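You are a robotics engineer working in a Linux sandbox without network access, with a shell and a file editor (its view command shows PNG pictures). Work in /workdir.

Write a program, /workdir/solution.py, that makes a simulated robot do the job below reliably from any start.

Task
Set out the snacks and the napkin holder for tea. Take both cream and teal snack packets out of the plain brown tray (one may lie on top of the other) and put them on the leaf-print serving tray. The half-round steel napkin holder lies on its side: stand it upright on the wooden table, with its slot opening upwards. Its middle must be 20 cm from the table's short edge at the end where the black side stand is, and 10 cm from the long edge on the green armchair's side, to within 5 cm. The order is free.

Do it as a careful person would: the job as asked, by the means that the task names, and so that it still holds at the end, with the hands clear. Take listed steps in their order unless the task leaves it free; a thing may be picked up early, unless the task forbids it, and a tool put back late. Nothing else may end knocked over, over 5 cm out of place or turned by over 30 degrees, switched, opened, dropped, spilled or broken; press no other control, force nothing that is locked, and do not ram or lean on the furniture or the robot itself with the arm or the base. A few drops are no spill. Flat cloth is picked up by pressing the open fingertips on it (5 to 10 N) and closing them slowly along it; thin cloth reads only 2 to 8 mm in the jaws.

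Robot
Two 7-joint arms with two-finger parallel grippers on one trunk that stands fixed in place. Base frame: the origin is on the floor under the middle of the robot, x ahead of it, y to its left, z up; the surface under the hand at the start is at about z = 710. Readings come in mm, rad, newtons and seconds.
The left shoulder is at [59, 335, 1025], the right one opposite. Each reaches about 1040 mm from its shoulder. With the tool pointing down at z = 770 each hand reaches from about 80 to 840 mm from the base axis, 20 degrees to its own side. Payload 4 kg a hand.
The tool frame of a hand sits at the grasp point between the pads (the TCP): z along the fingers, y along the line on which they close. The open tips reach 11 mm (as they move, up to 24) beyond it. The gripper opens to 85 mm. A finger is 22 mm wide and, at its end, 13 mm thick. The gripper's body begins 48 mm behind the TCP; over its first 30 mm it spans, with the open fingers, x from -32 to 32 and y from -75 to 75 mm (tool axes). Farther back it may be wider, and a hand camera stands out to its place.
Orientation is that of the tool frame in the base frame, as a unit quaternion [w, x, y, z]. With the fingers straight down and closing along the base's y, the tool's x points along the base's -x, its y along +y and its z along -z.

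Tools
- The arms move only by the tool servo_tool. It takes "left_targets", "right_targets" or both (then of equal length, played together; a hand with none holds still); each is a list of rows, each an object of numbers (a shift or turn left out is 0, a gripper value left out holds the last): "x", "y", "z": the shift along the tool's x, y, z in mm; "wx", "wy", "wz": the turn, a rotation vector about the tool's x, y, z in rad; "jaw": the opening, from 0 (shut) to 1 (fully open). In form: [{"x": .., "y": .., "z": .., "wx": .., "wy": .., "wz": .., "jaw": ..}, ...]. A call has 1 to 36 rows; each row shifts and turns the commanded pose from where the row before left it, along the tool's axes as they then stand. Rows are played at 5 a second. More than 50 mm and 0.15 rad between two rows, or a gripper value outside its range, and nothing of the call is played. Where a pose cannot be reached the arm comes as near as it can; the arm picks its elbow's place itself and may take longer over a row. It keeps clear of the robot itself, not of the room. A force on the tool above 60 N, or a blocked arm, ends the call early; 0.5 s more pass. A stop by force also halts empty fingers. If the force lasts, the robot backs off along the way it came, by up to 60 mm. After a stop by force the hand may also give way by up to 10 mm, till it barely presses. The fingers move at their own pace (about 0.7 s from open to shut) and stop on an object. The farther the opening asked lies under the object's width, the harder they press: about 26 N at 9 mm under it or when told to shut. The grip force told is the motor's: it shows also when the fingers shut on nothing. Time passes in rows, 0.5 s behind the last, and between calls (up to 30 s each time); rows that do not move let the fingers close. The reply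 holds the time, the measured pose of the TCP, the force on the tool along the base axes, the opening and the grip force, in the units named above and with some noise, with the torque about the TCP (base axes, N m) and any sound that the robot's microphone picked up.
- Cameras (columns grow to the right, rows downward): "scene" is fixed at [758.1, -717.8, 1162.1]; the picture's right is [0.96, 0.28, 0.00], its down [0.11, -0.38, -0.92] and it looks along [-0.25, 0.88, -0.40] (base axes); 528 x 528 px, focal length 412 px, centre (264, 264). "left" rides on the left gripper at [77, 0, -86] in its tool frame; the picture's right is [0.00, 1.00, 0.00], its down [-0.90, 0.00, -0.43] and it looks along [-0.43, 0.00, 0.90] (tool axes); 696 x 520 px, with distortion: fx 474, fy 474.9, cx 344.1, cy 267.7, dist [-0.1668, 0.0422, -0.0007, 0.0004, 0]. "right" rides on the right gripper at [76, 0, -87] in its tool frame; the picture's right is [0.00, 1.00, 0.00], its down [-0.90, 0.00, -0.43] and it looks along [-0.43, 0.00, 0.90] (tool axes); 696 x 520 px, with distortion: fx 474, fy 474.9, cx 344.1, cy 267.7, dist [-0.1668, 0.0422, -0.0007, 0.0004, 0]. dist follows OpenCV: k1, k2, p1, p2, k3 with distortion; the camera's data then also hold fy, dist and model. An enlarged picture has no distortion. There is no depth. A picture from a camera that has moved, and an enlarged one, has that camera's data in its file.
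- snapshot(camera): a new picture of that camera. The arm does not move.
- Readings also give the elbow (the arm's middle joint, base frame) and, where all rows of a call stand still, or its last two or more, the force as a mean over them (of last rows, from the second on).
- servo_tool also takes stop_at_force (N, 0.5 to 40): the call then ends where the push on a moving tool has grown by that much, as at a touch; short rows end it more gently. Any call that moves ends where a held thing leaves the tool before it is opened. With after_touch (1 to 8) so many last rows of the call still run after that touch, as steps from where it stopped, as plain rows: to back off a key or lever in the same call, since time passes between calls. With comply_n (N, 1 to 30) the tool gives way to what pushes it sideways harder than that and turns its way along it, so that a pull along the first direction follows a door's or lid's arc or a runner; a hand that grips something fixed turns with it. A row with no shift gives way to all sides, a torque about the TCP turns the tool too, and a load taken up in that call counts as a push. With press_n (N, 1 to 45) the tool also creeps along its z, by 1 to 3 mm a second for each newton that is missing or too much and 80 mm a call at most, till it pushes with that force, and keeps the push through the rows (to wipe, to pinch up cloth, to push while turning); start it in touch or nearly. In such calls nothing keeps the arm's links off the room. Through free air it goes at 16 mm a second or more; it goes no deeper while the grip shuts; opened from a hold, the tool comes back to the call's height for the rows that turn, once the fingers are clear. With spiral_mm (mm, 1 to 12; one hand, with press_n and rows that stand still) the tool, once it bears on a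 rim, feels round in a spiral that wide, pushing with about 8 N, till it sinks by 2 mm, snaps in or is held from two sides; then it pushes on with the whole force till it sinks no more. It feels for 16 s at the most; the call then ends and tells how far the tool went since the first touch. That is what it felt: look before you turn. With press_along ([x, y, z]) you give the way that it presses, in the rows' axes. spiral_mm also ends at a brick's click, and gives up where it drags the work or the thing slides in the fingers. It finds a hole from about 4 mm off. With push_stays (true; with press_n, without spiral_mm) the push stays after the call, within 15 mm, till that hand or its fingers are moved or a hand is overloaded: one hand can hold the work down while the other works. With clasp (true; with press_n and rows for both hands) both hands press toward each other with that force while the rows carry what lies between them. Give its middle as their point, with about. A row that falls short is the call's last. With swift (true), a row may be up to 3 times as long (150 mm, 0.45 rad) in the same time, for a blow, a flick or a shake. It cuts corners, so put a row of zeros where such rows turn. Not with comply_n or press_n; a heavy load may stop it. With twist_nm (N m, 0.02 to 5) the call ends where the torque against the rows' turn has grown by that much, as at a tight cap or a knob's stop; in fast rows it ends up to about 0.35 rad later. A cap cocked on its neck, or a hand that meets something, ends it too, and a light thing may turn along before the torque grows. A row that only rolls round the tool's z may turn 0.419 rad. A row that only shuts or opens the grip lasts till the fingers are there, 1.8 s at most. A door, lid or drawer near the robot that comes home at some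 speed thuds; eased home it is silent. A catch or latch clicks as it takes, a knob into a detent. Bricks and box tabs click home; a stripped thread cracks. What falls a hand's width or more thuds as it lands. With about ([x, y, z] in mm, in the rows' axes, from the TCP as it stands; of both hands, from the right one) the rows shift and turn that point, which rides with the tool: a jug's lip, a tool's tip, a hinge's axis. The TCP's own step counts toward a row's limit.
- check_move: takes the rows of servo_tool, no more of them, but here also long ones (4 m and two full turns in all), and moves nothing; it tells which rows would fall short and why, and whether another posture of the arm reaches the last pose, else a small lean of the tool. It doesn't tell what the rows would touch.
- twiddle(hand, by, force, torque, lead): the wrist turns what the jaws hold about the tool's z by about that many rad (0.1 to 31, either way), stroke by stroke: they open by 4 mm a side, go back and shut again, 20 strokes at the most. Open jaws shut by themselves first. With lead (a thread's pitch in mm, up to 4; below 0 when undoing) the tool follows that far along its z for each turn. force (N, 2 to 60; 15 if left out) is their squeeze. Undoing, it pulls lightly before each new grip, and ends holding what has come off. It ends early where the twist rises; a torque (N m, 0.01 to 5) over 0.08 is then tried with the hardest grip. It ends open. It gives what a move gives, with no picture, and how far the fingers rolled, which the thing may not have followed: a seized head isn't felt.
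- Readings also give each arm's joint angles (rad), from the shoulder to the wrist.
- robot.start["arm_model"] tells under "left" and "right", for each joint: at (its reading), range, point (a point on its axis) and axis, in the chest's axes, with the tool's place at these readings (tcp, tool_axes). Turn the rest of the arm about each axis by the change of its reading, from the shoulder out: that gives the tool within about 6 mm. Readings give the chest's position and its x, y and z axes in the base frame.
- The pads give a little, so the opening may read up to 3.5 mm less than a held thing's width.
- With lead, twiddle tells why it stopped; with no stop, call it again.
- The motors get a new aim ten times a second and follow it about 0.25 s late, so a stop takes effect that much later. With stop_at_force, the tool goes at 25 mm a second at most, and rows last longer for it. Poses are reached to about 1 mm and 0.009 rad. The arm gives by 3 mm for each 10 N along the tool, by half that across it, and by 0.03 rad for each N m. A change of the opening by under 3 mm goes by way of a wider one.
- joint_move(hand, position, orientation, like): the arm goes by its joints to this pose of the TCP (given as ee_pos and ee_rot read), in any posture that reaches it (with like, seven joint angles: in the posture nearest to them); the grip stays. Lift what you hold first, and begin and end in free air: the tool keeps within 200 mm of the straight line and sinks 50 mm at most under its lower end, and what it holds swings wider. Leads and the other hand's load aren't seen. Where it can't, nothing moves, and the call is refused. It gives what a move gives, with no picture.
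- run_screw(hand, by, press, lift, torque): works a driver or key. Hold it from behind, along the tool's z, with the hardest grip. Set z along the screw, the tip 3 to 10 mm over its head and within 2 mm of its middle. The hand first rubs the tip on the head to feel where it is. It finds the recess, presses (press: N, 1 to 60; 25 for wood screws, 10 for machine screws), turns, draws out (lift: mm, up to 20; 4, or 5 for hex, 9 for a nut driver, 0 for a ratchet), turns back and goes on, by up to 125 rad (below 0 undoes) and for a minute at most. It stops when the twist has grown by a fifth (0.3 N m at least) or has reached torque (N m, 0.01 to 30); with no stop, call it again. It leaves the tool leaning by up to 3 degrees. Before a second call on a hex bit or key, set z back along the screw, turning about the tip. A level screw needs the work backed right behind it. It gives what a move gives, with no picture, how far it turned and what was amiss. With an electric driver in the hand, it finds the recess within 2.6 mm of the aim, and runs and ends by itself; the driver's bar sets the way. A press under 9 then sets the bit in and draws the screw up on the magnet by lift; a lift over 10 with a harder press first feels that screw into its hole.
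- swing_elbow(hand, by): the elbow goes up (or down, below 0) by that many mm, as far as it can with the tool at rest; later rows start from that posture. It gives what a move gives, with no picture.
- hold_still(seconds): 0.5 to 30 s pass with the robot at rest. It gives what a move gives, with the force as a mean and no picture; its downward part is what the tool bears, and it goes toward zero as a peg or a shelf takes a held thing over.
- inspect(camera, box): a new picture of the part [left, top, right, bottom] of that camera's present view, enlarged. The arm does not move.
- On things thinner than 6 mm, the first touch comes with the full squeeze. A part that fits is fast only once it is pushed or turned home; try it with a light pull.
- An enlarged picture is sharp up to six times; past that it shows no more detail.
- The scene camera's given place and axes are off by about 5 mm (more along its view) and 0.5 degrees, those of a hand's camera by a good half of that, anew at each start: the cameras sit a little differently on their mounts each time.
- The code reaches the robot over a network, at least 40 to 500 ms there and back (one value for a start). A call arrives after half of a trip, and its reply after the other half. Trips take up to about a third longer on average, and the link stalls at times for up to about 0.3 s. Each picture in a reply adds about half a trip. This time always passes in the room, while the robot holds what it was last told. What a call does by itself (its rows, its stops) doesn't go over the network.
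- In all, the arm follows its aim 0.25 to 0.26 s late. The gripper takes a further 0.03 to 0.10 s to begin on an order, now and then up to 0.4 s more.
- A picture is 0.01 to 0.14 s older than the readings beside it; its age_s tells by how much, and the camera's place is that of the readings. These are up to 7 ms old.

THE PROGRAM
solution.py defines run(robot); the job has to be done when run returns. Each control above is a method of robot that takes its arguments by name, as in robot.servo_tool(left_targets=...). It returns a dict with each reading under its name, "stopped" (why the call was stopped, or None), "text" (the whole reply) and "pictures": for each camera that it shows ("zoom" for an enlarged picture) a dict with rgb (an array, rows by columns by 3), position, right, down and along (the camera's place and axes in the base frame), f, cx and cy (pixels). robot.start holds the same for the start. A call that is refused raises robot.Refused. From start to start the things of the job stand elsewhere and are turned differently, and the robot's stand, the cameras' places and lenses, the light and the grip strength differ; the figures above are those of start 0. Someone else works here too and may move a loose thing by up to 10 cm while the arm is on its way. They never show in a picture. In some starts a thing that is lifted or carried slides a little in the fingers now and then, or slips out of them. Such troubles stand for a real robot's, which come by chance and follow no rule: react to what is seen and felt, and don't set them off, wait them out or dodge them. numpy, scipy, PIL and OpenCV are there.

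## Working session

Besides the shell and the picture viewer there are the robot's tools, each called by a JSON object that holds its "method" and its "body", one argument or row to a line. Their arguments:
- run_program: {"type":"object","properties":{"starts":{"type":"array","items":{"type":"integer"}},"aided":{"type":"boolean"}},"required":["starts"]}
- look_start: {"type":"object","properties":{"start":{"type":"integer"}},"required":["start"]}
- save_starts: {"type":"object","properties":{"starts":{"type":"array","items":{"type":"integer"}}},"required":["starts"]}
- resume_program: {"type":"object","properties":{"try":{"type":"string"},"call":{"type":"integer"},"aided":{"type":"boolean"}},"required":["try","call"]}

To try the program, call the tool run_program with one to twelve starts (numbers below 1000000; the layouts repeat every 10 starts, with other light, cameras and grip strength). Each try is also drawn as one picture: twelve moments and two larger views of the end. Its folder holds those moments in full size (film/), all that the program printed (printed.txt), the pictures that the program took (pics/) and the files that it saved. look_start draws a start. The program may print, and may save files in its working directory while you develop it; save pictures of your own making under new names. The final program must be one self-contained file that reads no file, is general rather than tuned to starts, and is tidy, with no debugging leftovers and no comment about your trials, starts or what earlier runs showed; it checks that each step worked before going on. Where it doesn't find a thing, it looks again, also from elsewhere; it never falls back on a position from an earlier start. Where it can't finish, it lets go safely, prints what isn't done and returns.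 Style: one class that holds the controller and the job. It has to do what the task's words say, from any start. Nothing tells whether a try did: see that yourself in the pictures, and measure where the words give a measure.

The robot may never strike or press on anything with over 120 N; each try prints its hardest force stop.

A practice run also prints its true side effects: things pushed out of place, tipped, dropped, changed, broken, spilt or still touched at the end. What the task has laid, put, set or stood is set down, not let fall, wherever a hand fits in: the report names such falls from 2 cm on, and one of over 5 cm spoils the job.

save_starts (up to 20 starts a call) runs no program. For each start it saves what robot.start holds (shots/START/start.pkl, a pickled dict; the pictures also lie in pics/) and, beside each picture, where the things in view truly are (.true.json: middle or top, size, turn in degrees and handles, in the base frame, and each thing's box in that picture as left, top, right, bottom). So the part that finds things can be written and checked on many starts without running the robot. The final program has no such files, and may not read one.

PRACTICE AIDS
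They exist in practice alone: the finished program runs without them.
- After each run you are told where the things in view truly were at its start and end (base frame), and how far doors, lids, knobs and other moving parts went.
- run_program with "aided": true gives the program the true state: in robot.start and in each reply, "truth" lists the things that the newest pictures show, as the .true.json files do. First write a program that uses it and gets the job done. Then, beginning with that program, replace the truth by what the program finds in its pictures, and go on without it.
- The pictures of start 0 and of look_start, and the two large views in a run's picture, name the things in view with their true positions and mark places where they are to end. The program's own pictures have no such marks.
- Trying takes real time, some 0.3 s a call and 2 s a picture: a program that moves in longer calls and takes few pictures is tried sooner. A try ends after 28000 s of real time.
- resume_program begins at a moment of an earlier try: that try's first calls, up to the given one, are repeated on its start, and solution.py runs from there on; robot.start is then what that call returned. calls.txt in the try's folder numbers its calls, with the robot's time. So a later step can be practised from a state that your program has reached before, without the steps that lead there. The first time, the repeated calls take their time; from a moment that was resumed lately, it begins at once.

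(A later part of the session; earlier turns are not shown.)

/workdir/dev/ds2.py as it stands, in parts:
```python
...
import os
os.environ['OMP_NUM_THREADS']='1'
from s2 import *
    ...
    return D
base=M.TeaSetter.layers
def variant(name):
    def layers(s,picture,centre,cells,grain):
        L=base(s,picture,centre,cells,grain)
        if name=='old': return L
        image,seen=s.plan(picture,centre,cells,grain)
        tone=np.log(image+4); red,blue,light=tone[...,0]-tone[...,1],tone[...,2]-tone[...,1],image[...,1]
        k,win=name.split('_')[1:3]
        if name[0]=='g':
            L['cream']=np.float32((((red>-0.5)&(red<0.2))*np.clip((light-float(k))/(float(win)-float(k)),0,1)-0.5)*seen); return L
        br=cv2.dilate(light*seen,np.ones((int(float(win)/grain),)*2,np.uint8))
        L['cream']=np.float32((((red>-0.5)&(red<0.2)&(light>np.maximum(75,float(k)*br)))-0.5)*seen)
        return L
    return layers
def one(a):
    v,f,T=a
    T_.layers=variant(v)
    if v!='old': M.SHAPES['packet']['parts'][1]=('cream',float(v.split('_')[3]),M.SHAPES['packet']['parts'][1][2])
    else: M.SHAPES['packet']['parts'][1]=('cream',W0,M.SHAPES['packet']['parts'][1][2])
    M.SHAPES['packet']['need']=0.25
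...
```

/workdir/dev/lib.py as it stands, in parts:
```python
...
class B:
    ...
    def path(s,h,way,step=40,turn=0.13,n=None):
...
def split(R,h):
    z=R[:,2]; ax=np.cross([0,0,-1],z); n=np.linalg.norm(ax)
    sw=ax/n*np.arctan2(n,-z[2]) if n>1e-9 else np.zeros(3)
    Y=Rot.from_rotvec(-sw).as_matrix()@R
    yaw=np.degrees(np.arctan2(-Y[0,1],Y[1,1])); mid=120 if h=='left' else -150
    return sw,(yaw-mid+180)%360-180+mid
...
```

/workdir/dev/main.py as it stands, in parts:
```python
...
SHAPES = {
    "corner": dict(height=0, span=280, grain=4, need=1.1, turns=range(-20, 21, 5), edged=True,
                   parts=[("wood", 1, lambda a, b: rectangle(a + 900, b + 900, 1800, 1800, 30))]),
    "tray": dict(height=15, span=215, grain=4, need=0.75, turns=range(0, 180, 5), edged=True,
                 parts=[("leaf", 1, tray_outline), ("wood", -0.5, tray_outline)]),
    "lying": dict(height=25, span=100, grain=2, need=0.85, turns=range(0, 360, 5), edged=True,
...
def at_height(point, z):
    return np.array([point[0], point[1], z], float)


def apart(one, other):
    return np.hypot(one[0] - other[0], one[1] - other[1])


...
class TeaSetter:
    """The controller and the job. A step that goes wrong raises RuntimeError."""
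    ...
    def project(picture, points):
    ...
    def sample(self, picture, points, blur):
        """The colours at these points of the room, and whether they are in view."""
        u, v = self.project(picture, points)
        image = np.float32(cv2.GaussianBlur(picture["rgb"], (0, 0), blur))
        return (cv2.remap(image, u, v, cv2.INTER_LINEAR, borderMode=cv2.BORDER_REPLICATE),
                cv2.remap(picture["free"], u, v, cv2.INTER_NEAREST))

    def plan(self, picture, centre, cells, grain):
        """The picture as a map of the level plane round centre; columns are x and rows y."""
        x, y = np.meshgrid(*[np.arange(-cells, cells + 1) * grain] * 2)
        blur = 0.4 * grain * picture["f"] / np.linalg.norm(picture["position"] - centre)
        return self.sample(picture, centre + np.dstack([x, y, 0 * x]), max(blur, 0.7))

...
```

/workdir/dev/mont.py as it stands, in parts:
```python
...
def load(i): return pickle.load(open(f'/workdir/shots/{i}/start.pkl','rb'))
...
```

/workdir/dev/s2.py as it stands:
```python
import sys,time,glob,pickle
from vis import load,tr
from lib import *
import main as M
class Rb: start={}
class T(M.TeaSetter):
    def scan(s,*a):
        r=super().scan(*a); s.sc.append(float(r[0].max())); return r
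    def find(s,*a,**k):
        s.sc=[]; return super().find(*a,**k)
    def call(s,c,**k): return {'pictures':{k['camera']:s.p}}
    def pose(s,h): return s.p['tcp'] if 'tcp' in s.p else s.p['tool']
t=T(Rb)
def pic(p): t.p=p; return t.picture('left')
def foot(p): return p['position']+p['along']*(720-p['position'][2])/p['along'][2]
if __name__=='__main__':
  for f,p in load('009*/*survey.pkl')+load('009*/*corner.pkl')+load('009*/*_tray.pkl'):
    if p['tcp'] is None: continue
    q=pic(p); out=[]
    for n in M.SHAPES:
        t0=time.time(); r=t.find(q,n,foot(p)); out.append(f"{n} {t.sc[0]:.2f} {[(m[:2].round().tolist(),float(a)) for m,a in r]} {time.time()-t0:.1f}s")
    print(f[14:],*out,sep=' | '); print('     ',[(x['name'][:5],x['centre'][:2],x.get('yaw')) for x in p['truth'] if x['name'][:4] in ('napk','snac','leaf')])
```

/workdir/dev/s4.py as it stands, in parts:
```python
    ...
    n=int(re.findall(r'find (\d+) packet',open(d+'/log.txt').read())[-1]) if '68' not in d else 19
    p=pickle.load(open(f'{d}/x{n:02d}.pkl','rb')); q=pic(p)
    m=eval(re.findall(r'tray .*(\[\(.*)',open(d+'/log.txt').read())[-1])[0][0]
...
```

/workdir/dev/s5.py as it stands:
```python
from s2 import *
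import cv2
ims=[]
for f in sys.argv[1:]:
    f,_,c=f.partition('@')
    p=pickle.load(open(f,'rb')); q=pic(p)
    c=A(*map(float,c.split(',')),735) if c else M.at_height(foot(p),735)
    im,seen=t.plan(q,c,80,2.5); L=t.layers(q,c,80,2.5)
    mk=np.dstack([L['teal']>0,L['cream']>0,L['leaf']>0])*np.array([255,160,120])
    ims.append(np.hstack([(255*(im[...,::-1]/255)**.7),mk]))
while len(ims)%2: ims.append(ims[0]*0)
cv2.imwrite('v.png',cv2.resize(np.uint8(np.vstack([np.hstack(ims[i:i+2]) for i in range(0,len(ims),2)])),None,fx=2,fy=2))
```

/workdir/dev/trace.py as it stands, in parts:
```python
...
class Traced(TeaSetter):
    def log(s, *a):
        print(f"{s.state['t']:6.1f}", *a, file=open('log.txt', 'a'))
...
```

{"method": "run_program", "body": {
  "starts": [3020,3021,3022,3023,3024,3025,3026,3027,3028,3029,3035,3045]
}}

```text
start 3020: the program ran to its end; ended at 233 s after 96 calls; force stops 0; side effects: none; picture: runs/031_start3020/film.png
truly, at the start (base frame, mm): snack packet middle [661.0, 178.0, 742.0], turned 89.0 degrees; serving tray top [436.0, -147.0, 713.0], turned -179.0 degrees; snack packet middle [661.0, 177.0, 723.0], turned 90.0 degrees; napkin holder middle [621.0, 304.0, 725.0], turned 39.0 degrees; leaf-print serving tray middle [436.0, -147.0, 718.0], turned -179.0 degrees; brown tray middle [722.0, 231.0, 731.0], turned -90.0 degrees; tea cup middle [776.0, 233.0, 743.0], turned 10.0 degrees; tea cup middle [820.0, 278.0, 743.0], turned -92.0 degrees; tea cup middle [824.0, 205.0, 743.0], turned 80.0 degrees; tea cup middle [865.0, 251.0, 743.0], turned 87.0 degrees
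truly, at the end (base frame, mm): snack packet middle [396.0, -142.0, 724.0]; serving tray top [436.0, -147.0, 713.0], turned -179.0 degrees; snack packet middle [531.0, -143.0, 726.0]; napkin holder middle [880.0, -152.0, 748.0], turned -167.0 degrees; brown tray middle [722.0, 231.0, 731.0], turned -90.0 degrees; tea cup middle [776.0, 233.0, 743.0], turned 10.0 degrees; tea cup middle [820.0, 278.0, 743.0], turned -92.0 degrees; tea cup middle [824.0, 205.0, 743.0], turned 80.0 degrees; tea cup middle [865.0, 251.0, 743.0], turned 87.0 degrees
Done: both packets are on the tray and the napkin holder stands at its place.

start 3021: the program ran to its end; ended at 721 s after 307 calls; force stops 0; side effects: none; picture: runs/031_start3021/film.png
truly, at the start (base frame, mm): snack packet middle [611.0, 178.0, 742.0], turned 89.0 degrees; serving tray top [326.0, -312.0, 713.0], turned -80.0 degrees; snack packet middle [611.0, 177.0, 723.0], turned 90.0 degrees; napkin holder middle [571.0, 304.0, 725.0], turned 39.0 degrees; brown tray middle [672.0, 230.0, 731.0], turned -90.0 degrees; tea cup middle [726.0, 232.0, 743.0], turned 10.0 degrees; tea cup middle [774.0, 205.0, 743.0], turned 80.0 degrees; leaf-print serving tray middle [326.0, -312.0, 718.0], turned -80.0 degrees; tea cup middle [770.0, 277.0, 743.0], turned -92.0 degrees; tea cup middle [816.0, 251.0, 743.0], turned 87.0 degrees
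truly, at the end (base frame, mm): snack packet middle [344.0, -374.0, 727.0]; serving tray top [326.0, -312.0, 713.0], turned -80.0 degrees; snack packet middle [312.0, -248.0, 726.0]; napkin holder middle [826.0, -154.0, 748.0], turned -166.0 degrees; tea cup middle [726.0, 232.0, 743.0], turned 10.0 degrees; tea cup middle [774.0, 205.0, 743.0], turned 80.0 degrees; tea cup middle [770.0, 277.0, 743.0], turned -92.0 degrees; tea cup middle [816.0, 251.0, 743.0], turned 87.0 degrees; brown tray middle [672.0, 230.0, 731.0], turned -90.0 degrees
Trying again: the leaf-print tray is nowhere to be seen
Trying again: the leaf-print tray is nowhere to be seen
Trying again: the leaf-print tray is nowhere to be seen
Trying again: the leaf-print tray is nowhere to be seen
Trying again: the leaf-print tray is nowhere to be seen
Trying again: the leaf-print tray is nowhere to be seen
Trying again: the leaf-print tray is nowhere to be seen
Trying again: the leaf-print tray is nowhere to be seen
Trying again: the leaf-print tray is nowhere to be seen
Trying again: the leaf-print tray is nowhere to be seen
Trying again: the napkin holder is no longer where it was seen
Trying again: the leaf-print tray is nowhere to be seen
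Trying again: the leaf-print tray is nowhere to be seen
Trying again: the leaf-print tray is nowhere to be seen
Trying again: the leaf-print tray is nowhere to be seen
Not done: the two snack packets are not both seen on the leaf-print tray.

start 3022: the program ran to its end; ended at 250 s after 110 calls; force stops 0; side effects: none; picture: runs/031_start3022/film.png
truly, at the start (base frame, mm): snack packet middle [611.0, 228.0, 742.0], turned 89.0 degrees; serving tray top [380.0, -209.0, 713.0], turned 82.0 degrees; snack packet middle [611.0, 227.0, 723.0], turned 90.0 degrees; napkin holder middle [571.0, 354.0, 725.0], turned 39.0 degrees; brown tray middle [672.0, 280.0, 731.0], turned -90.0 degrees; tea cup middle [726.0, 282.0, 743.0], turned 10.0 degrees; tea cup middle [770.0, 327.0, 743.0], turned -92.0 degrees; leaf-print serving tray middle [380.0, -209.0, 718.0], turned 82.0 degrees; tea cup middle [774.0, 255.0, 743.0], turned 80.0 degrees; tea cup middle [816.0, 301.0, 743.0], turned 87.0 degrees
truly, at the end (base frame, mm): snack packet middle [377.0, -263.0, 728.0]; serving tray top [380.0, -209.0, 713.0], turned 82.0 degrees; snack packet middle [380.0, -133.0, 726.0]; napkin holder middle [840.0, -98.0, 748.0], turned -163.0 degrees; tea cup middle [726.0, 282.0, 743.0], turned 10.0 degrees; brown tray middle [672.0, 280.0, 731.0], turned -90.0 degrees; tea cup middle [774.0, 255.0, 743.0], turned 80.0 degrees; tea cup middle [770.0, 327.0, 743.0], turned -92.0 degrees; tea cup middle [816.0, 301.0, 743.0], turned 87.0 degrees
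Trying again: stopped in row 8 (left hand): the held thing left the tool
Done: both packets are on the tray and the napkin holder stands at its place.

start 3023: the program ran to its end; ended at 224 s after 94 calls; force stops 0; side effects: none; picture: runs/031_start3023/film.png
truly, at the start (base frame, mm): snack packet middle [661.0, 178.0, 742.0], turned 89.0 degrees; serving tray top [544.0, -134.0, 713.0], turned -177.0 degrees; snack packet middle [661.0, 177.0, 723.0], turned 90.0 degrees; napkin holder middle [621.0, 304.0, 725.0], turned 39.0 degrees; leaf-print serving tray middle [544.0, -134.0, 718.0], turned -177.0 degrees; brown tray middle [722.0, 231.0, 731.0], turned -90.0 degrees; tea cup middle [776.0, 233.0, 743.0], turned 10.0 degrees
truly, at the end (base frame, mm): snack packet middle [488.0, -142.0, 726.0]; serving tray top [544.0, -134.0, 713.0], turned -177.0 degrees; snack packet middle [617.0, -143.0, 726.0]; napkin holder middle [885.0, -154.0, 748.0], turned -168.0 degrees; brown tray middle [722.0, 231.0, 731.0], turned -90.0 degrees; tea cup middle [776.0, 233.0, 743.0], turned 10.0 degrees; tea cup middle [820.0, 278.0, 743.0], turned -92.0 degrees; tea cup middle [824.0, 205.0, 743.0], turned 80.0 degrees; leaf-print serving tray middle [544.0, -134.0, 718.0], turned -177.0 degrees; tea cup middle [865.0, 251.0, 743.0], turned 87.0 degrees
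Done: both packets are on the tray and the napkin holder stands at its place.

start 3024: the program ran to its end; ended at 225 s after 94 calls; force stops 0; side effects: none; picture: runs/031_start3024/film.png
truly, at the start (base frame, mm): snack packet middle [661.0, 178.0, 742.0], turned 89.0 degrees; serving tray top [399.0, -288.0, 713.0], turned -75.0 degrees; snack packet middle [661.0, 177.0, 723.0], turned 90.0 degrees; napkin holder middle [621.0, 304.0, 725.0], turned 39.0 degrees; leaf-print serving tray middle [399.0, -288.0, 718.0], turned -75.0 degrees; brown tray middle [722.0, 230.0, 731.0], turned -90.0 degrees; tea cup middle [776.0, 232.0, 743.0], turned 10.0 degrees
truly, at the end (base frame, mm): snack packet middle [426.0, -348.0, 726.0]; serving tray top [399.0, -288.0, 713.0], turned -75.0 degrees; snack packet middle [384.0, -229.0, 727.0]; napkin holder middle [885.0, -152.0, 748.0], turned -167.0 degrees; brown tray middle [722.0, 230.0, 731.0], turned -90.0 degrees; tea cup middle [776.0, 232.0, 743.0], turned 10.0 degrees; tea cup middle [820.0, 277.0, 743.0], turned -92.0 degrees; tea cup middle [824.0, 205.0, 743.0], turned 80.0 degrees; tea cup middle [866.0, 251.0, 743.0], turned 87.0 degrees
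Done: both packets are on the tray and the napkin holder stands at its place.

start 3025: the program ran to its end; ended at 254 s after 110 calls; force stops 0; side effects: none; picture: runs/031_start3025/film.png
truly, at the start (base frame, mm): snack packet middle [611.0, 178.0, 742.0], turned 89.0 degrees; serving tray top [315.0, -451.0, 713.0], turned -90.0 degrees; snack packet middle [611.0, 177.0, 723.0], turned 90.0 degrees; napkin holder middle [571.0, 304.0, 725.0], turned 39.0 degrees; placemat middle [657.0, -525.0, 710.0]; brown tray middle [672.0, 230.0, 731.0], turned -90.0 degrees; leaf-print serving tray middle [315.0, -451.0, 718.0], turned -90.0 degrees; tea cup middle [726.0, 232.0, 743.0], turned 10.0 degrees; tea cup middle [774.0, 205.0, 743.0], turned 80.0 degrees; tea cup middle [770.0, 277.0, 743.0], turned -92.0 degrees
truly, at the end (base frame, mm): snack packet middle [313.0, -518.0, 726.0]; serving tray top [315.0, -451.0, 713.0], turned -90.0 degrees; snack packet middle [310.0, -386.0, 724.0]; napkin holder middle [845.0, -153.0, 748.0], turned -167.0 degrees; tea cup middle [726.0, 232.0, 743.0], turned 10.0 degrees; brown tray middle [672.0, 230.0, 731.0], turned -90.0 degrees; tea cup middle [770.0, 277.0, 743.0], turned -92.0 degrees; tea cup middle [774.0, 205.0, 743.0], turned 80.0 degrees; tea cup middle [815.0, 251.0, 743.0], turned 87.0 degrees
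Trying again: stopped in row 8 (left hand): the held thing left the tool
Done: both packets are on the tray and the napkin holder stands at its place.

start 3026: the program ran to its end; ended at 250 s after 94 calls; force stops 0; side effects: none; picture: runs/031_start3026/film.png
truly, at the start (base frame, mm): snack packet middle [661.0, 228.0, 742.0], turned 89.0 degrees; serving tray top [366.0, -337.0, 713.0], turned -96.0 degrees; snack packet middle [661.0, 227.0, 723.0], turned 90.0 degrees; napkin holder middle [621.0, 354.0, 725.0], turned 39.0 degrees; table top [751.0, -670.0, 710.0], turned -90.0 degrees; brown tray middle [722.0, 281.0, 731.0], turned -90.0 degrees; tea cup middle [776.0, 283.0, 743.0], turned 10.0 degrees; tea cup middle [820.0, 328.0, 743.0], turned -92.0 degrees; tea cup middle [824.0, 255.0, 743.0], turned 80.0 degrees; leaf-print serving tray middle [366.0, -337.0, 718.0], turned -96.0 degrees; tea cup middle [865.0, 301.0, 743.0], turned 87.0 degrees
truly, at the end (base frame, mm): snack packet middle [345.0, -389.0, 726.0]; serving tray top [366.0, -337.0, 713.0], turned -96.0 degrees; snack packet middle [359.0, -250.0, 725.0]; napkin holder middle [875.0, -101.0, 748.0], turned -164.0 degrees; brown tray middle [722.0, 281.0, 731.0], turned -90.0 degrees; tea cup middle [776.0, 283.0, 743.0], turned 10.0 degrees; tea cup middle [824.0, 255.0, 743.0], turned 80.0 degrees; tea cup middle [820.0, 328.0, 743.0], turned -92.0 degrees
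Done: both packets are on the tray and the napkin holder stands at its place.

start 3027: the program ran to its end; ended at 287 s after 108 calls; force stops 0; side effects: none; picture: runs/031_start3027/film.png
truly, at the start (base frame, mm): snack packet middle [661.0, 178.0, 742.0], turned 89.0 degrees; serving tray top [437.0, -159.0, 713.0], turned 89.0 degrees; snack packet middle [661.0, 177.0, 723.0], turned 90.0 degrees; napkin holder middle [621.0, 304.0, 725.0], turned 39.0 degrees; leaf-print serving tray middle [437.0, -159.0, 718.0], turned 89.0 degrees; brown tray middle [722.0, 230.0, 731.0], turned -90.0 degrees; tea cup middle [776.0, 232.0, 743.0], turned 10.0 degrees; tea cup middle [820.0, 277.0, 743.0], turned -92.0 degrees
truly, at the end (base frame, mm): snack packet middle [438.0, -221.0, 726.0]; serving tray top [437.0, -159.0, 713.0], turned 89.0 degrees; snack packet middle [433.0, -87.0, 724.0]; napkin holder middle [877.0, -155.0, 748.0], turned -167.0 degrees; brown tray middle [722.0, 230.0, 731.0], turned -90.0 degrees; tea cup middle [776.0, 232.0, 743.0], turned 10.0 degrees; tea cup middle [820.0, 277.0, 743.0], turned -92.0 degrees; tea cup middle [824.0, 205.0, 743.0], turned 80.0 degrees; tea cup middle [866.0, 251.0, 743.0], turned 87.0 degrees
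Trying again: stopped in row 6 (left hand): the held thing left the tool
Done: both packets are on the tray and the napkin holder stands at its place.

start 3028: the program ran to its end; ended at 220 s after 94 calls; force stops 0; side effects: none; picture: runs/031_start3028/film.png
truly, at the start (base frame, mm): snack packet middle [611.0, 228.0, 742.0], turned 89.0 degrees; serving tray top [390.0, -161.0, 713.0], turned 88.0 degrees; snack packet middle [611.0, 227.0, 723.0], turned 90.0 degrees; napkin holder middle [571.0, 354.0, 725.0], turned 39.0 degrees; brown tray middle [672.0, 280.0, 731.0], turned -90.0 degrees; tea cup middle [726.0, 282.0, 743.0], turned 10.0 degrees; tea cup middle [770.0, 327.0, 743.0], turned -92.0 degrees; tea cup middle [774.0, 255.0, 743.0], turned 80.0 degrees; leaf-print serving tray middle [390.0, -161.0, 718.0], turned 88.0 degrees; tea cup middle [816.0, 301.0, 743.0], turned 87.0 degrees
truly, at the end (base frame, mm): snack packet middle [400.0, -219.0, 727.0]; serving tray top [390.0, -161.0, 713.0], turned 88.0 degrees; snack packet middle [376.0, -83.0, 724.0]; napkin holder middle [835.0, -105.0, 748.0], turned -163.0 degrees; tea cup middle [726.0, 282.0, 743.0], turned 10.0 degrees; brown tray middle [672.0, 280.0, 731.0], turned -90.0 degrees; tea cup middle [774.0, 255.0, 743.0], turned 80.0 degrees; tea cup middle [770.0, 327.0, 743.0], turned -92.0 degrees; tea cup middle [816.0, 301.0, 743.0], turned 87.0 degrees
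Done: both packets are on the tray and the napkin holder stands at its place.

start 3029: the program ran to its end; ended at 240 s after 94 calls; force stops 0; side effects: none; picture: runs/031_start3029/film.png
truly, at the start (base frame, mm): snack packet middle [611.0, 228.0, 742.0], turned 89.0 degrees; serving tray top [342.0, -347.0, 713.0], turned -77.0 degrees; snack packet middle [611.0, 227.0, 723.0], turned 90.0 degrees; napkin holder middle [571.0, 354.0, 725.0], turned 39.0 degrees; brown tray middle [672.0, 281.0, 731.0], turned -90.0 degrees; tea cup middle [726.0, 283.0, 743.0], turned 10.0 degrees; tea cup middle [770.0, 328.0, 743.0], turned -92.0 degrees; tea cup middle [774.0, 255.0, 743.0], turned 80.0 degrees; tea cup middle [815.0, 301.0, 743.0], turned 87.0 degrees; leaf-print serving tray middle [342.0, -347.0, 718.0], turned -77.0 degrees; placemat middle [658.0, -475.0, 710.0]
truly, at the end (base frame, mm): snack packet middle [354.0, -404.0, 725.0]; serving tray top [342.0, -347.0, 713.0], turned -78.0 degrees; snack packet middle [314.0, -266.0, 723.0]; napkin holder middle [835.0, -94.0, 748.0], turned -163.0 degrees; tea cup middle [726.0, 283.0, 743.0], turned 10.0 degrees; brown tray middle [672.0, 281.0, 731.0], turned -90.0 degrees; tea cup middle [774.0, 255.0, 743.0], turned 80.0 degrees; tea cup middle [770.0, 328.0, 743.0], turned -92.0 degrees; tea cup middle [815.0, 301.0, 743.0], turned 87.0 degrees
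Done: both packets are on the tray and the napkin holder stands at its place.

start 3035: the program ran to its end; ended at 277 s after 111 calls; force stops 0; side effects: none; picture: runs/031_start3035/film.png
truly, at the start (base frame, mm): snack packet middle [611.0, 178.0, 742.0], turned 89.0 degrees; serving tray top [315.0, -451.0, 713.0], turned -90.0 degrees; snack packet middle [611.0, 177.0, 723.0], turned 90.0 degrees; napkin holder middle [571.0, 304.0, 725.0], turned 39.0 degrees; brown tray middle [672.0, 230.0, 731.0], turned -90.0 degrees; tea cup middle [726.0, 232.0, 743.0], turned 10.0 degrees; tea cup middle [774.0, 205.0, 743.0], turned 80.0 degrees; leaf-print serving tray middle [315.0, -451.0, 718.0], turned -90.0 degrees; tea cup middle [770.0, 277.0, 743.0], turned -92.0 degrees; tea cup middle [816.0, 251.0, 743.0], turned 87.0 degrees; placemat middle [657.0, -525.0, 710.0]
truly, at the end (base frame, mm): snack packet middle [321.0, -514.0, 726.0]; serving tray top [315.0, -451.0, 713.0], turned -90.0 degrees; snack packet middle [315.0, -373.0, 724.0]; napkin holder middle [828.0, -147.0, 748.0], turned -32.0 degrees; tea cup middle [726.0, 232.0, 743.0], turned 10.0 degrees; brown tray middle [672.0, 230.0, 731.0], turned -90.0 degrees; tea cup middle [770.0, 277.0, 743.0], turned -92.0 degrees; tea cup middle [774.0, 205.0, 743.0], turned 80.0 degrees; tea cup middle [816.0, 251.0, 743.0], turned 87.0 degrees
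Trying again: stopped in row 17 (left hand): the held thing left the tool
Done: both packets are on the tray and the napkin holder stands at its place.

start 3045: the program ran to its end; ended at 238 s after 94 calls; force stops 0; side effects: none; picture: runs/031_start3045/film.png
truly, at the start (base frame, mm): snack packet middle [611.0, 178.0, 742.0], turned 89.0 degrees; serving tray top [315.0, -451.0, 713.0], turned -90.0 degrees; snack packet middle [611.0, 177.0, 723.0], turned 90.0 degrees; napkin holder middle [571.0, 304.0, 725.0], turned 39.0 degrees; placemat middle [657.0, -525.0, 710.0]; brown tray middle [672.0, 230.0, 731.0], turned -90.0 degrees; leaf-print serving tray middle [315.0, -451.0, 718.0], turned -90.0 degrees; tea cup middle [726.0, 232.0, 743.0], turned 10.0 degrees; tea cup middle [774.0, 205.0, 743.0], turned 80.0 degrees; tea cup middle [770.0, 277.0, 743.0], turned -92.0 degrees; tea cup middle [816.0, 251.0, 743.0], turned 87.0 degrees
truly, at the end (base frame, mm): snack packet middle [314.0, -516.0, 727.0]; serving tray top [315.0, -451.0, 713.0], turned -90.0 degrees; snack packet middle [303.0, -389.0, 725.0]; napkin holder middle [832.0, -155.0, 748.0], turned -167.0 degrees; tea cup middle [726.0, 232.0, 743.0], turned 10.0 degrees; brown tray middle [672.0, 230.0, 731.0], turned -90.0 degrees; tea cup middle [770.0, 277.0, 743.0], turned -92.0 degrees; tea cup middle [774.0, 205.0, 743.0], turned 80.0 degrees; tea cup middle [816.0, 251.0, 743.0], turned 87.0 degrees
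Done: both packets are on the tray and the napkin holder stands at its place.
```

```bash
cd /workdir/dev; grep " find .* tray" ../runs/031_start3021/log.txt | head -16; grep -h weight ../runs/031_*/log.txt | awk '{printf "%s ", $3}'; echo; python3 s5.py ../runs/031_start3021/x03.pkl@326,-312 ../runs/031_start3021/x15.pkl@326,-312 ../runs/031_start3001/x15.pkl@326,-312 2>/dev/null || python3 s5.py ../runs/031_start3021/x03.pkl@326,-312 ../runs/031_start3021/x15.pkl@326,-312 ../runs/027_start3001/x03.pkl@326,-312 ../runs/027_start3001/x15.pkl@326,-312
```

```text
  22.5    find 2 tray [0.77, 0.97] [([322.0, -312.0, 725.0], 100.0)]
  25.3    find 3 tray [0.84, 1.06] [([323.0, -313.0, 725.0], 101.0)]
  62.3    find 7 tray [0.97, 1.1] [([323.0, -301.0, 725.0], 101.0)]
  67.5    find 8 tray [0.88, 0.97] [([324.0, -305.0, 725.0], 100.0)]
  92.7    find 9 tray [0.79, 0.96] [([322.0, -313.0, 725.0], 100.0)]
 130.6    find 13 tray [0.96, 1.08] [([322.0, -300.0, 725.0], 101.0)]
 135.2    find 14 tray [0.87, 0.98] [([323.0, -300.0, 725.0], 101.0)]
 160.6    find 15 tray [0.73] []
 165.5    find 16 tray [0.47] []
 170.0    find 17 tray [0.64] []
 176.1    find 18 tray [0.76, 0.73] []
 180.2    find 19 tray [0.67] []
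 184.5    find 20 tray [0.5] []
 188.4    find 21 tray [0.58] []
 192.4    find 22 tray [0.72] []
 199.6    find 23 tray [0.46] []
-0.25 -0.04 -0.49 -0.14 0.03 -0.45 -0.03 -0.37 0.11 -0.51 0.08 -0.53 -0.04 -0.6 -0.09 -0.45 0.01 -0.6 0.13 -0.46 -0.03 -0.4 0.05 -0.56 -0.08 -0.52 0.05 -0.64 0.04 -0.69 0.08 -0.38 -0.01 -0.37 0.09 -0.47 -0.11 -0.44 0.08 -0.46 -0.08 -0.47 -0.09 -0.5 -0.07 -0.22 -0.09 -0.52 -0.06 
```

View /workdir/dev/v.png

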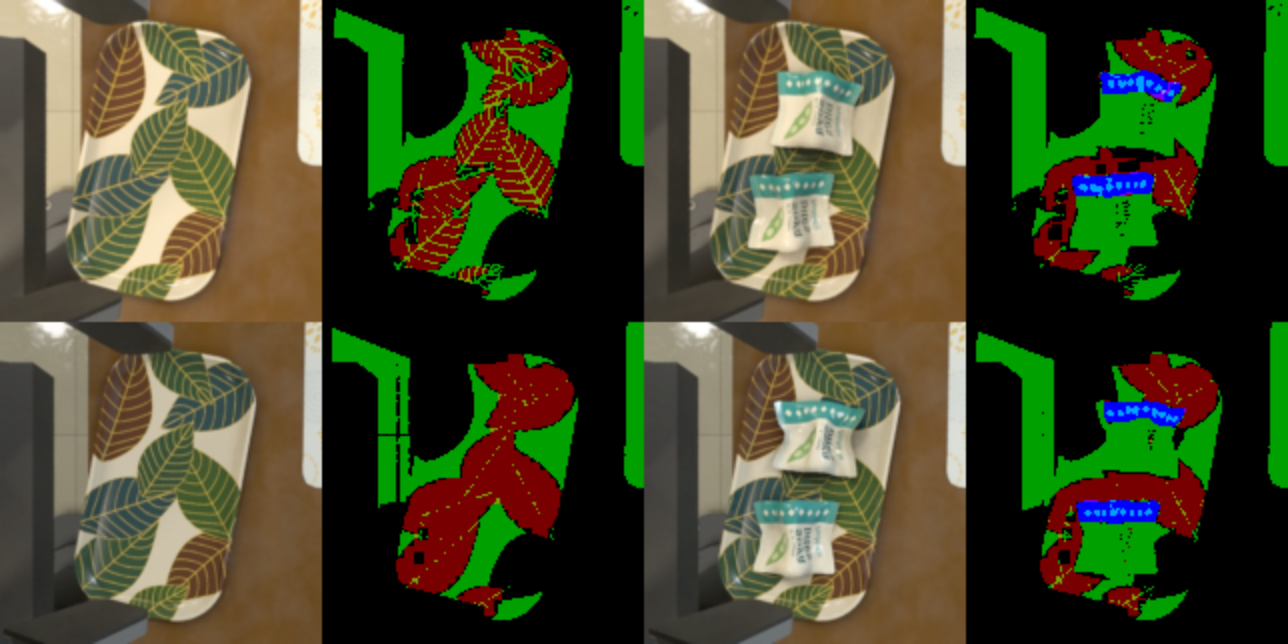

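```bash
cd /workdir/dev; cat > dt.py <<'EOF'
"""Tray detector: refined scores on the tray and off it."""
import os
os.environ['OMP_NUM_THREADS']='1'
from s2 import *
import re,cv2,random
cv2.setNumThreads(1)
from multiprocessing import Pool
C=[(436,-147),(326,-312),(380,-209),(544,-134),(399,-288),(315,-451),(366,-337),(437,-159),(390,-161),(342,-347)]
def dataset():
    P,N=[],[]; random.seed(0)
    for d in sorted(glob.glob('/workdir/runs/01[679]_start*')+glob.glob('/workdir/runs/02[2-7]_start*')+glob.glob('/workdir/runs/03[1-9]_start*')):
        if not os.path.exists(d+'/log.txt'): continue
        s=open(d+'/log.txt').read(); c=C[int(d[-1])]
        tr=[(float(b),int(a)) for a,b in re.findall(r'find (\d+) tray \[([\d.]+), [\d.]+\] \[\(',s)]
        P+=[(f'{d}/x{n:02d}.pkl',c) for _,n in sorted(tr)[:1]]
        other=sorted(set(map(int,re.findall(r'find (\d+) (?:corner|lying|packet)',s)))-{n for _,n in tr})
        if random.random()<.6: N+=[(f'{d}/x{n:02d}.pkl',c) for n in random.sample(other,1)]
    N+=[(f'/workdir/runs/031_start3021/x{n}.pkl',C[1]) for n in range(15,29)]
    return P+N
def parts(a):
    """per-layer refined scores at the true place and at the best false places"""
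    f,c=a; p=pickle.load(open(f,'rb')); q=pic(p); out=[]
    if np.linalg.norm(q['position'][2]-710)<380: return out
    sh=M.SHAPES['tray']; ctr=M.at_height(foot(p),725)
    sc,tu,pl=M.TeaSetter.scan(t,q,sh,ctr,340,4,sh['turns'])
    for k in range(3):
        i=sc.argmax(); s2,t2,p2=M.TeaSetter.scan(t,q,sh,pl[i],12,1.6,tu[i]+np.arange(-4,5)); j=s2.argmax()
        u,w=t.project(q,np.array([[c[0]+dx,c[1]+dy,725.] for dx in(-100,0,100) for dy in(-100,0,100)]))
        vis=np.mean([0<=a<696 and 0<=b<520 for a,b in zip(u,w)])
        out.append((f[14:],k,round(float(sc[i]),2),round(float(s2[j]),2),round(M.apart(p2[j],c)),p2[j][:2].round().tolist(),float(t2[j]),round(float(vis),1)))
        sc[M.apart(pl.T,pl[i])<60]=0
    return out
def report(R):
    pos=sorted([r for r in R if r[4]<25 and r[1]==0],key=lambda r:r[3]); neg=sorted([r for r in R if r[4]>=25 and r[1]==0],key=lambda r:-r[3])
    print(len(pos),len(neg),'pos coarse',np.percentile([r[2] for r in pos],[0,2,10,50]),'fine',np.percentile([r[3] for r in pos],[0,2,10,50]))
    for r in pos[:8]: print('  +',r)
    for r in neg[:10]: print('  -',r)
if __name__=='__main__':
    D=dataset(); print(len(D),flush=True)
    with Pool(2) as P: R=sum(P.map(parts,D,4),[])
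    pickle.dump(R,open('dt.pk','wb')); report(R)
EOF
time python3 dt.py
```

```text
199
53 49 pos coarse [0.6 0.6 0.8 0.9] fine [0.7 0.8 0.9 1. ]
  + ('016_start68/x29.pkl', 0, 0.59, 0.74, 3, [392.0, -159.0], 89.0, 0.7)
  + ('031_start3021/x24.pkl', 0, 0.64, 0.79, 5, [321.0, -312.0], 100.0, 1.0)
  + ('025_start240/x21.pkl', 0, 0.75, 0.8, 2, [436.0, -145.0], 1.0, 0.6)
  + ('031_start3021/x17.pkl', 0, 0.64, 0.8, 4, [322.0, -313.0], 101.0, 1.0)
  + ('031_start3021/x22.pkl', 0, 0.72, 0.86, 4, [322.0, -312.0], 101.0, 1.0)
  + ('019_start151/x26.pkl', 0, 0.76, 0.89, 3, [327.0, -315.0], 101.0, 1.0)
  + ('023_start1011/x15.pkl', 0, 0.77, 0.89, 2, [327.0, -310.0], 100.0, 1.0)
  + ('031_start3021/x15.pkl', 0, 0.72, 0.89, 5, [321.0, -312.0], 100.0, 1.0)
  - ('019_start158/x27.pkl', 0, 0.77, 0.74, 730, [1108.0, -293.0], 91.0, 0.0)
  - ('027_start3015/x01.pkl', 0, 0.76, 0.74, 816, [1111.0, -270.0], 91.0, 0.0)
  - ('016_start62/x06.pkl', 0, 0.77, 0.73, 734, [1109.0, -289.0], 91.0, 0.0)
  - ('026_start265/x01.pkl', 0, 0.76, 0.73, 812, [1107.0, -270.0], 91.0, 0.0)
  - ('027_start3009/x21.pkl', 0, 0.76, 0.73, 762, [1102.0, -292.0], 91.0, 0.0)
  - ('031_start3021/x18.pkl', 0, 0.76, 0.73, 783, [1107.0, -264.0], 90.0, 0.0)
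  - ('031_start3021/x25.pkl', 0, 0.76, 0.73, 783, [1108.0, -261.0], 90.0, 0.0)
  - ('031_start3035/x25.pkl', 0, 0.76, 0.71, 798, [1098.0, -297.0], 91.0, 0.0)
  - ('025_start251/x30.pkl', 0, 0.73, 0.7, 769, [1093.0, -358.0], 91.0, 0.0)
  - ('031_start3026/x21.pkl', 0, 0.73, 0.7, 764, [1130.0, -304.0], 91.0, 0.0)
real	1m33.729s
user	2m55.309s
sys	0m1.361s
```

```bash
cd /workdir/dev; python3 - <<'EOF'
s=open('dt.py').read()
s=s.replace("""        P+=[(f'{d}/x{n:02d}.pkl',c) for _,n in sorted(tr)[:1]]
""","""        top=[n for _,n in sorted(tr) if re.search(r'find %d packet'%n,s)]
        watch=[n for _,n in sorted(tr) if n not in top and n>4]
        P+=[(f'{d}/x{n:02d}.pkl',c) for n in top[:1]+(watch[:1] if random.random()<.35 else [])]
""")
s=s.replace("    if np.linalg.norm(q['position'][2]-710)<380: return out\n","    if q['position'][2]<1060: return out\n")
s=s.replace("for k in range(3):","for k in range(1):")
s=s.replace("ctr=M.at_height(foot(p),725)","ctr=M.at_height(q['position'] if q['along'][2]<-.97 else c,725)")
s=s[:s.index("if __name__")]+'''
base=M.TeaSetter.layers
def layers(s,picture,centre,cells,grain):
    L=base(s,picture,centre,cells,grain)
    image,seen=s.plan(picture,centre,cells,grain)
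    tone=np.log(image[...,1]+25)
    box=np.ones((int(WIN/grain)|1,)*2,np.uint8)
    L['print']=np.float32((np.clip(cv2.morphologyEx(tone,cv2.MORPH_GRADIENT,box)/STEP,0,1)-0.5)*seen)
    L['busy']=np.float32(np.hypot(L['cos'],L['sin'])-0.3*seen)
    return L
T.layers=layers
if __name__=='__main__':
    D=dataset(); print(len(D),flush=True)
    for v in sys.argv[1:]:
        leaf,wood,pr,busy,WIN,STEP=map(float,v.split(','))
        M.SHAPES['tray']['parts']=[(n,w,M.tray_outline) for n,w in (('leaf',leaf),('wood',wood),('print',pr),('busy',busy)) if w]
        with Pool(2) as P: R=sum(P.map(parts,D,4),[])
        print(v); report(R)
'''
s=s.replace("pos[:8]","pos[:5]").replace("neg[:10]","neg[:6]").replace("def report(R):","def report(R):\n    np.set_printoptions(precision=2)")
open('dt.py','w').write(s)
EOF
time python3 dt.py 1,-.5,0,0,20,.5 .5,-.5,1,0,20,.5 .5,-.5,0,1,20,.5
```

```text
239
1,-.5,0,0,20,.5
166 47 pos coarse [0.64 0.73 0.78 0.97] fine [0.8  0.86 0.93 1.09]
  + ('031_start3021/x17.pkl', 0, 0.64, 0.8, 3, [323.0, -312.0], 101.0, 1.0)
  + ('031_start3021/x24.pkl', 0, 0.65, 0.8, 4, [322.0, -313.0], 101.0, 1.0)
  + ('016_start70/x17.pkl', 0, 0.76, 0.83, 2, [438.0, -145.0], 3.0, 1.0)
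  + ('027_start3013/x01.pkl', 0, 0.74, 0.86, 4, [546.0, -137.0], 3.0, 0.6)
  + ('031_start3021/x22.pkl', 0, 0.72, 0.86, 4, [322.0, -312.0], 101.0, 1.0)
  - ('016_start69/x20.pkl', 0, 0.76, 0.74, 767, [1108.0, -293.0], 91.0, 0.0)
  - ('023_start1008/x01.pkl', 0, 0.77, 0.74, 724, [1105.0, -274.0], 91.0, 0.0)
  - ('026_start269/x01.pkl', 0, 0.77, 0.74, 768, [1108.0, -280.0], 91.0, 0.0)
  - ('024_start2019/x21.pkl', 0, 0.77, 0.73, 772, [1112.0, -286.0], 91.0, 0.0)
  - ('031_start3045/x01.pkl', 0, 0.77, 0.73, 813, [1107.0, -268.0], 91.0, 0.0)
  - ('031_start3021/x18.pkl', 0, 0.76, 0.73, 783, [1107.0, -263.0], 90.0, 0.0)
.5,-.5,1,0,20,.5
165 48 pos coarse [0.46 0.74 0.82 0.99] fine [0.43 0.78 0.85 1.03]
  + ('031_start3021/x20.pkl', 0, 0.46, 0.43, 12, [325.0, -324.0], 99.0, 0.8)
  + ('025_start243/x14.pkl', 0, 0.64, 0.67, 2, [546.0, -134.0], 2.0, 0.8)
  + ('025_start243/x07.pkl', 0, 0.73, 0.72, 13, [547.0, -147.0], 14.0, 1.0)
  + ('016_start70/x17.pkl', 0, 0.77, 0.77, 22, [449.0, -165.0], 14.0, 1.0)
  + ('019_start157/x08.pkl', 0, 0.83, 0.79, 23, [443.0, -181.0], 90.0, 1.0)
  - ('027_start3013/x01.pkl', 0, 0.78, 0.78, 33, [577.0, -136.0], 3.0, 0.6)
  - ('017_start103/x14.pkl', 0, 0.75, 0.66, 30, [540.0, -164.0], 4.0, 1.0)
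  - ('027_start3003/x14.pkl', 0, 0.77, 0.66, 27, [538.0, -160.0], 2.0, 1.0)
  - ('026_start265/x04.pkl', 0, 0.69, 0.65, 709, [606.0, 195.0], 90.0, 0.0)
  - ('031_start3035/x04.pkl', 0, 0.65, 0.61, 703, [602.0, 191.0], 90.0, 0.0)
  - ('016_start71/x08.pkl', 0, 0.7, 0.6, 608, [707.0, 161.0], 3.0, 0.0)
.5,-.5,0,1,20,.5
170 43 pos coarse [0.52 0.63 0.78 0.97] fine [0.52 0.68 0.92 1.15]
  + ('025_start247/x37.pkl', 0, 0.52, 0.52, 23, [460.0, -162.0], 89.0, 0.4)
  + ('026_start263/x36.pkl', 0, 0.55, 0.58, 10, [554.0, -134.0], 3.0, 0.6)
  + ('027_start3003/x24.pkl', 0, 0.57, 0.59, 8, [551.0, -138.0], 3.0, 0.6)
  + ('027_start3003/x14.pkl', 0, 0.69, 0.67, 22, [536.0, -155.0], -2.0, 1.0)
  + ('017_start103/x14.pkl', 0, 0.66, 0.7, 17, [546.0, -151.0], 10.0, 1.0)
  - ('031_start3021/x20.pkl', 0, 0.51, 0.61, 320, [599.0, -480.0], 91.0, 0.8)
  - ('031_start3021/x21.pkl', 0, 0.68, 0.61, 695, [770.0, 222.0], 90.0, 0.0)
  - ('031_start3021/x28.pkl', 0, 0.67, 0.61, 695, [770.0, 222.0], 90.0, 0.0)
  - ('022_start228/x08.pkl', 0, 0.63, 0.6, 449, [665.0, 195.0], 0.0, 0.8)
  - ('031_start3021/x27.pkl', 0, 0.5, 0.6, 319, [598.0, -479.0], 91.0, 0.8)
  - ('016_start71/x08.pkl', 0, 0.73, 0.59, 605, [705.0, 160.0], 3.0, 0.0)
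real	6m53.764s
user	13m21.002s
sys	0m5.237s
```

```bash
cd /workdir/dev; python3 - <<'EOF'
s=open('dt.py').read()
s=s.replace("leaf,wood,pr,busy,WIN,STEP=","leaf,wood,teal,busy,WIN,STEP=").replace("('print',pr)","('teal',teal)")
s=s.replace("L['busy']=np.float32(np.hypot(L['cos'],L['sin'])-0.3*seen)","L['busy']=np.float32(np.hypot(L['cos'],L['sin'])-STEP*seen)")
open('dt.py','w').write(s)
EOF
time python3 dt.py 1,-.5,1,.6,20,.3 1,-.5,1,1,20,.3 1,-.5,1,1,20,0
```

```text
239
1,-.5,1,.6,20,.3
167 46 pos coarse [0.53 0.76 0.88 1.1 ] fine [0.55 0.93 1.06 1.29]
  + ('025_start247/x37.pkl', 0, 0.53, 0.55, 10, [447.0, -160.0], 88.0, 0.4)
  + ('025_start243/x07.pkl', 0, 0.73, 0.9, 6, [540.0, -129.0], 4.0, 1.0)
  + ('027_start3013/x01.pkl', 0, 0.75, 0.9, 4, [547.0, -136.0], 2.0, 0.6)
  + ('016_start70/x17.pkl', 0, 0.79, 0.93, 4, [438.0, -144.0], 3.0, 1.0)
  + ('017_start103/x14.pkl', 0, 0.73, 0.93, 3, [546.0, -136.0], 2.0, 1.0)
  - ('016_start69/x20.pkl', 0, 0.74, 0.69, 767, [1106.0, -283.0], 91.0, 0.0)
  - ('026_start269/x01.pkl', 0, 0.74, 0.68, 767, [1105.0, -269.0], 92.0, 0.0)
  - ('031_start3045/x01.pkl', 0, 0.73, 0.68, 812, [1104.0, -262.0], 92.0, 0.0)
  - ('031_start3021/x18.pkl', 0, 0.73, 0.68, 780, [1105.0, -264.0], 92.0, 0.0)
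  - ('031_start3021/x25.pkl', 0, 0.74, 0.68, 780, [1105.0, -269.0], 92.0, 0.0)
  - ('023_start1008/x01.pkl', 0, 0.72, 0.67, 723, [1105.0, -273.0], 91.0, 0.0)
1,-.5,1,1,20,.3
168 45 pos coarse [0.59 0.75 0.9  1.13] fine [0.6  0.87 1.09 1.37]
  + ('025_start247/x37.pkl', 0, 0.59, 0.6, 23, [460.0, -162.0], 89.0, 0.4)
  + ('025_start243/x14.pkl', 0, 0.63, 0.79, 3, [547.0, -134.0], 1.0, 0.8)
  + ('017_start103/x14.pkl', 0, 0.74, 0.85, 17, [546.0, -151.0], 10.0, 1.0)
  + ('025_start243/x07.pkl', 0, 0.73, 0.86, 10, [540.0, -144.0], 12.0, 1.0)
  + ('027_start3003/x14.pkl', 0, 0.81, 0.9, 17, [540.0, -151.0], 9.0, 1.0)
  - ('016_start69/x20.pkl', 0, 0.76, 0.66, 766, [1105.0, -277.0], 91.0, 0.0)
  - ('023_start1005/x21.pkl', 0, 0.77, 0.66, 804, [1111.0, -339.0], 91.0, 0.0)
  - ('024_start2019/x21.pkl', 0, 0.75, 0.66, 765, [1105.0, -292.0], 91.0, 0.0)
  - ('025_start245/x36.pkl', 0, 0.75, 0.66, 796, [1097.0, -300.0], 90.0, 0.0)
  - ('026_start269/x01.pkl', 0, 0.75, 0.66, 761, [1100.0, -279.0], 91.0, 0.0)
  - ('031_start3021/x18.pkl', 0, 0.75, 0.66, 780, [1105.0, -274.0], 92.0, 0.0)
1,-.5,1,1,20,0
167 46 pos coarse [0.62 0.76 0.91 1.16] fine [0.63 0.87 1.1  1.4 ]
  + ('025_start247/x37.pkl', 0, 0.62, 0.63, 23, [460.0, -162.0], 89.0, 0.4)
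  + ('017_start103/x14.pkl', 0, 0.74, 0.85, 17, [546.0, -151.0], 10.0, 1.0)
  + ('025_start243/x14.pkl', 0, 0.7, 0.85, 2, [546.0, -134.0], 2.0, 0.8)
  + ('025_start243/x07.pkl', 0, 0.73, 0.86, 10, [540.0, -144.0], 12.0, 1.0)
  + ('027_start3003/x14.pkl', 0, 0.81, 0.9, 17, [540.0, -151.0], 9.0, 1.0)
  - ('016_start69/x20.pkl', 0, 0.85, 0.75, 766, [1105.0, -277.0], 91.0, 0.0)
  - ('024_start2019/x21.pkl', 0, 0.84, 0.75, 765, [1105.0, -292.0], 91.0, 0.0)
  - ('025_start245/x36.pkl', 0, 0.85, 0.75, 796, [1097.0, -300.0], 90.0, 0.0)
  - ('026_start269/x01.pkl', 0, 0.84, 0.75, 761, [1100.0, -279.0], 91.0, 0.0)
  - ('031_start3021/x18.pkl', 0, 0.84, 0.75, 778, [1103.0, -270.0], 92.0, 0.0)
  - ('031_start3021/x25.pkl', 0, 0.84, 0.75, 779, [1104.0, -270.0], 92.0, 0.0)/workdir/dev/dt.py:48: RuntimeWarning: divide by zero encountered in divide
  L['print']=np.float32((np.clip(cv2.morphologyEx(tone,cv2.MORPH_GRADIENT,box)/STEP,0,1)-0.5)*seen)
/workdir/dev/dt.py:48: RuntimeWarning: invalid value encountered in divide
  L['print']=np.float32((np.clip(cv2.morphologyEx(tone,cv2.MORPH_GRADIENT,box)/STEP,0,1)-0.5)*seen)
/workdir/dev/dt.py:48: RuntimeWarning: divide by zero encountered in divide
  L['print']=np.float32((np.clip(cv2.morphologyEx(tone,cv2.MORPH_GRADIENT,box)/STEP,0,1)-0.5)*seen)
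/workdir/dev/dt.py:48: RuntimeWarning: invalid value encountered in divide
  L['print']=np.float32((np.clip(cv2.morphologyEx(tone,cv2.MORPH_GRADIENT,box)/STEP,0,1)-0.5)*seen)

real	9m4.413s
user	17m19.566s
sys	0m8.631s
```

```bash
cd /workdir/dev; cat > mg.py <<'EOF'
import re,glob,sys,collections,numpy as np
H=collections.defaultdict(list); N=collections.defaultdict(list); F=[]
for d in sorted(sum([glob.glob('../runs/'+a) for a in sys.argv[1:]],[])):
    try: L=open(d+'/log.txt').read().splitlines()
    except: continue
    for l in L:
        m=re.search(r'find (\d+) (\w+) (\[[^]]*\]) (.*)',l)
        if m:
            sc=eval(m[3]); r=eval(m[4]); tag=f'{d[8:11]}_{d[17:]}/{m[1]}'
            for i in range(len(r)): H[m[2]].append((sc[2*i],sc[2*i+1],tag))
            if len(sc)>2*len(r): N[m[2]].append((sc[2*len(r):],tag))
        m=re.search(r'fit \[(.*?)\] (?:FAILED )?([\d.]+)',l)
        if m: F.append((float(m[2]),'FAILED' in l,f'{d[8:11]}_{d[17:]}/{m[1]}'))
for k in H:
    print(k,len(H[k]),'\n  low coarse',sorted(H[k])[:7],'\n  low fine',sorted(H[k],key=lambda x:x[1])[:5],'\n  top rejected',sorted(N[k],reverse=True)[:7])
print('fit ok',sorted(f for f in F if not f[1])[:8],'\nfailed',sorted((f for f in F if f[1]),reverse=True)[:6])
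EOF
python3 mg.py '02[3-7]*' '031*'
```

```text
corner 72 
  low coarse [(1.43, 1.54, '031_3025/1'), (1.44, 1.52, '024_2017/1'), (1.46, 1.54, '027_3001/1'), (1.46, 1.57, '023_1011/1'), (1.47, 1.61, '025_251/1'), (1.47, 1.63, '027_3005/1'), (1.48, 1.57, '031_3035/1')] 
  low fine [(1.44, 1.52, '024_2017/1'), (1.46, 1.54, '027_3001/1'), (1.43, 1.54, '031_3025/1'), (1.5, 1.56, '024_2014/1'), (1.46, 1.57, '023_1011/1')] 
  top rejected [([1.36], '026_266/1'), ([1.33], '024_2016/1'), ([1.31], '023_1006/1'), ([1.3], '026_270/1'), ([1.3], '025_246/1'), ([1.29], '024_2013/1'), ([1.28], '031_3023/1')]
tray 647 
  low coarse [(0.76, 0.82, '026_270/14'), (0.76, 0.87, '025_243/7'), (0.76, 0.89, '023_1011/15'), (0.76, 0.97, '023_1001/4'), (0.77, 0.88, '027_3003/14'), (0.77, 0.9, '023_1011/34'), (0.77, 0.93, '024_2014/8')] 
  low fine [(0.76, 0.82, '026_270/14'), (0.79, 0.86, '024_2023/13'), (0.76, 0.87, '025_243/7'), (0.77, 0.88, '027_3003/14'), (0.76, 0.89, '023_1011/15')] 
  top rejected [([0.77, 0.74], '031_3021/104'), ([0.77, 0.73], '031_3021/32'), ([0.77, 0.73], '031_3021/111'), ([0.76, 0.74], '031_3021/53'), ([0.76, 0.73], '031_3021/81'), ([0.76, 0.73], '031_3021/74'), ([0.76, 0.73], '031_3021/67')]
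packet 818 
  low coarse [(0.42, 0.44, '025_245/15'), (0.43, 0.44, '025_245/34'), (0.44, 0.43, '023_1001/17'), (0.44, 0.44, '023_1001/28'), (0.47, 0.49, '023_1000/9'), (0.49, 0.5, '023_1000/15'), (0.49, 0.5, '023_1000/22')] 
  low fine [(0.44, 0.43, '023_1001/17'), (0.44, 0.44, '023_1001/28'), (0.42, 0.44, '025_245/15'), (0.43, 0.44, '025_245/34'), (0.47, 0.49, '023_1000/9')] 
  top rejected [([0.36], '025_250/30'), ([0.34], '025_250/24'), ([0.32], '031_3026/9'), ([0.32], '026_266/7'), ([0.3], '027_3006/3'), ([0.3], '026_266/3'), ([0.3], '026_266/13')]
lying 150 
  low coarse [(0.89, 0.91, '023_1008/23'), (0.91, 0.95, '026_265/27'), (0.93, 0.89, '026_261/29'), (0.93, 0.99, '031_3025/21'), (0.94, 0.89, '026_262/29'), (0.94, 0.91, '026_263/25'), (0.97, 0.92, '026_266/25')] 
  low fine [(0.93, 0.89, '026_261/29'), (0.94, 0.89, '026_262/29'), (1.0, 0.9, '026_265/22'), (1.01, 0.9, '026_267/22'), (0.89, 0.91, '023_1008/23')] 
  top rejected [([0.89, 0.84], '026_265/21'), ([0.87, 0.85], '026_267/21'), ([0.83], '023_1008/22'), ([0.82], '025_247/44'), ([0.8], '031_3045/21'), ([0.8], '027_3001/24'), ([0.8], '026_265/26')]
upright 162 
  low coarse [(0.82, 0.88, '027_3006/26'), (0.87, 0.95, '025_246/27'), (0.88, 0.95, '025_246/26'), (0.88, 0.96, '027_3004/26'), (0.89, 0.94, '024_2017/21'), (0.9, 0.85, '025_251/25'), (0.9, 0.9, '024_2014/26')] 
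  low fine [(0.9, 0.85, '025_251/25'), (0.82, 0.88, '027_3006/26'), (0.9, 0.9, '024_2014/26'), (1.0, 0.92, '024_2014/25'), (0.89, 0.94, '024_2017/21')] 
  top rejected [([0.74], '026_265/26'), ([0.73], '026_267/21'), ([0.72], '026_265/21'), ([0.72], '024_2022/25'), ([0.72], '023_1008/21'), ([0.68], '023_1008/22'), ([0.53], '024_2022/26')]
fit ok [(0.6, False, '025_247/40'), (0.61, False, '025_247/36'), (0.63, False, '027_3004/24'), (0.66, False, '025_247/32'), (0.66, False, '025_250/44'), (0.77, False, '025_244/20'), (0.77, False, '025_247/28'), (0.78, False, '023_1011/24')] 
failed [(0.54, True, '025_241/24'), (0.47, True, '026_265/25'), (0.39, True, '024_2015/21'), (0.38, True, '027_3004/20'), (0.36, True, '026_270/21'), (0.36, True, '023_1004/24')]
```

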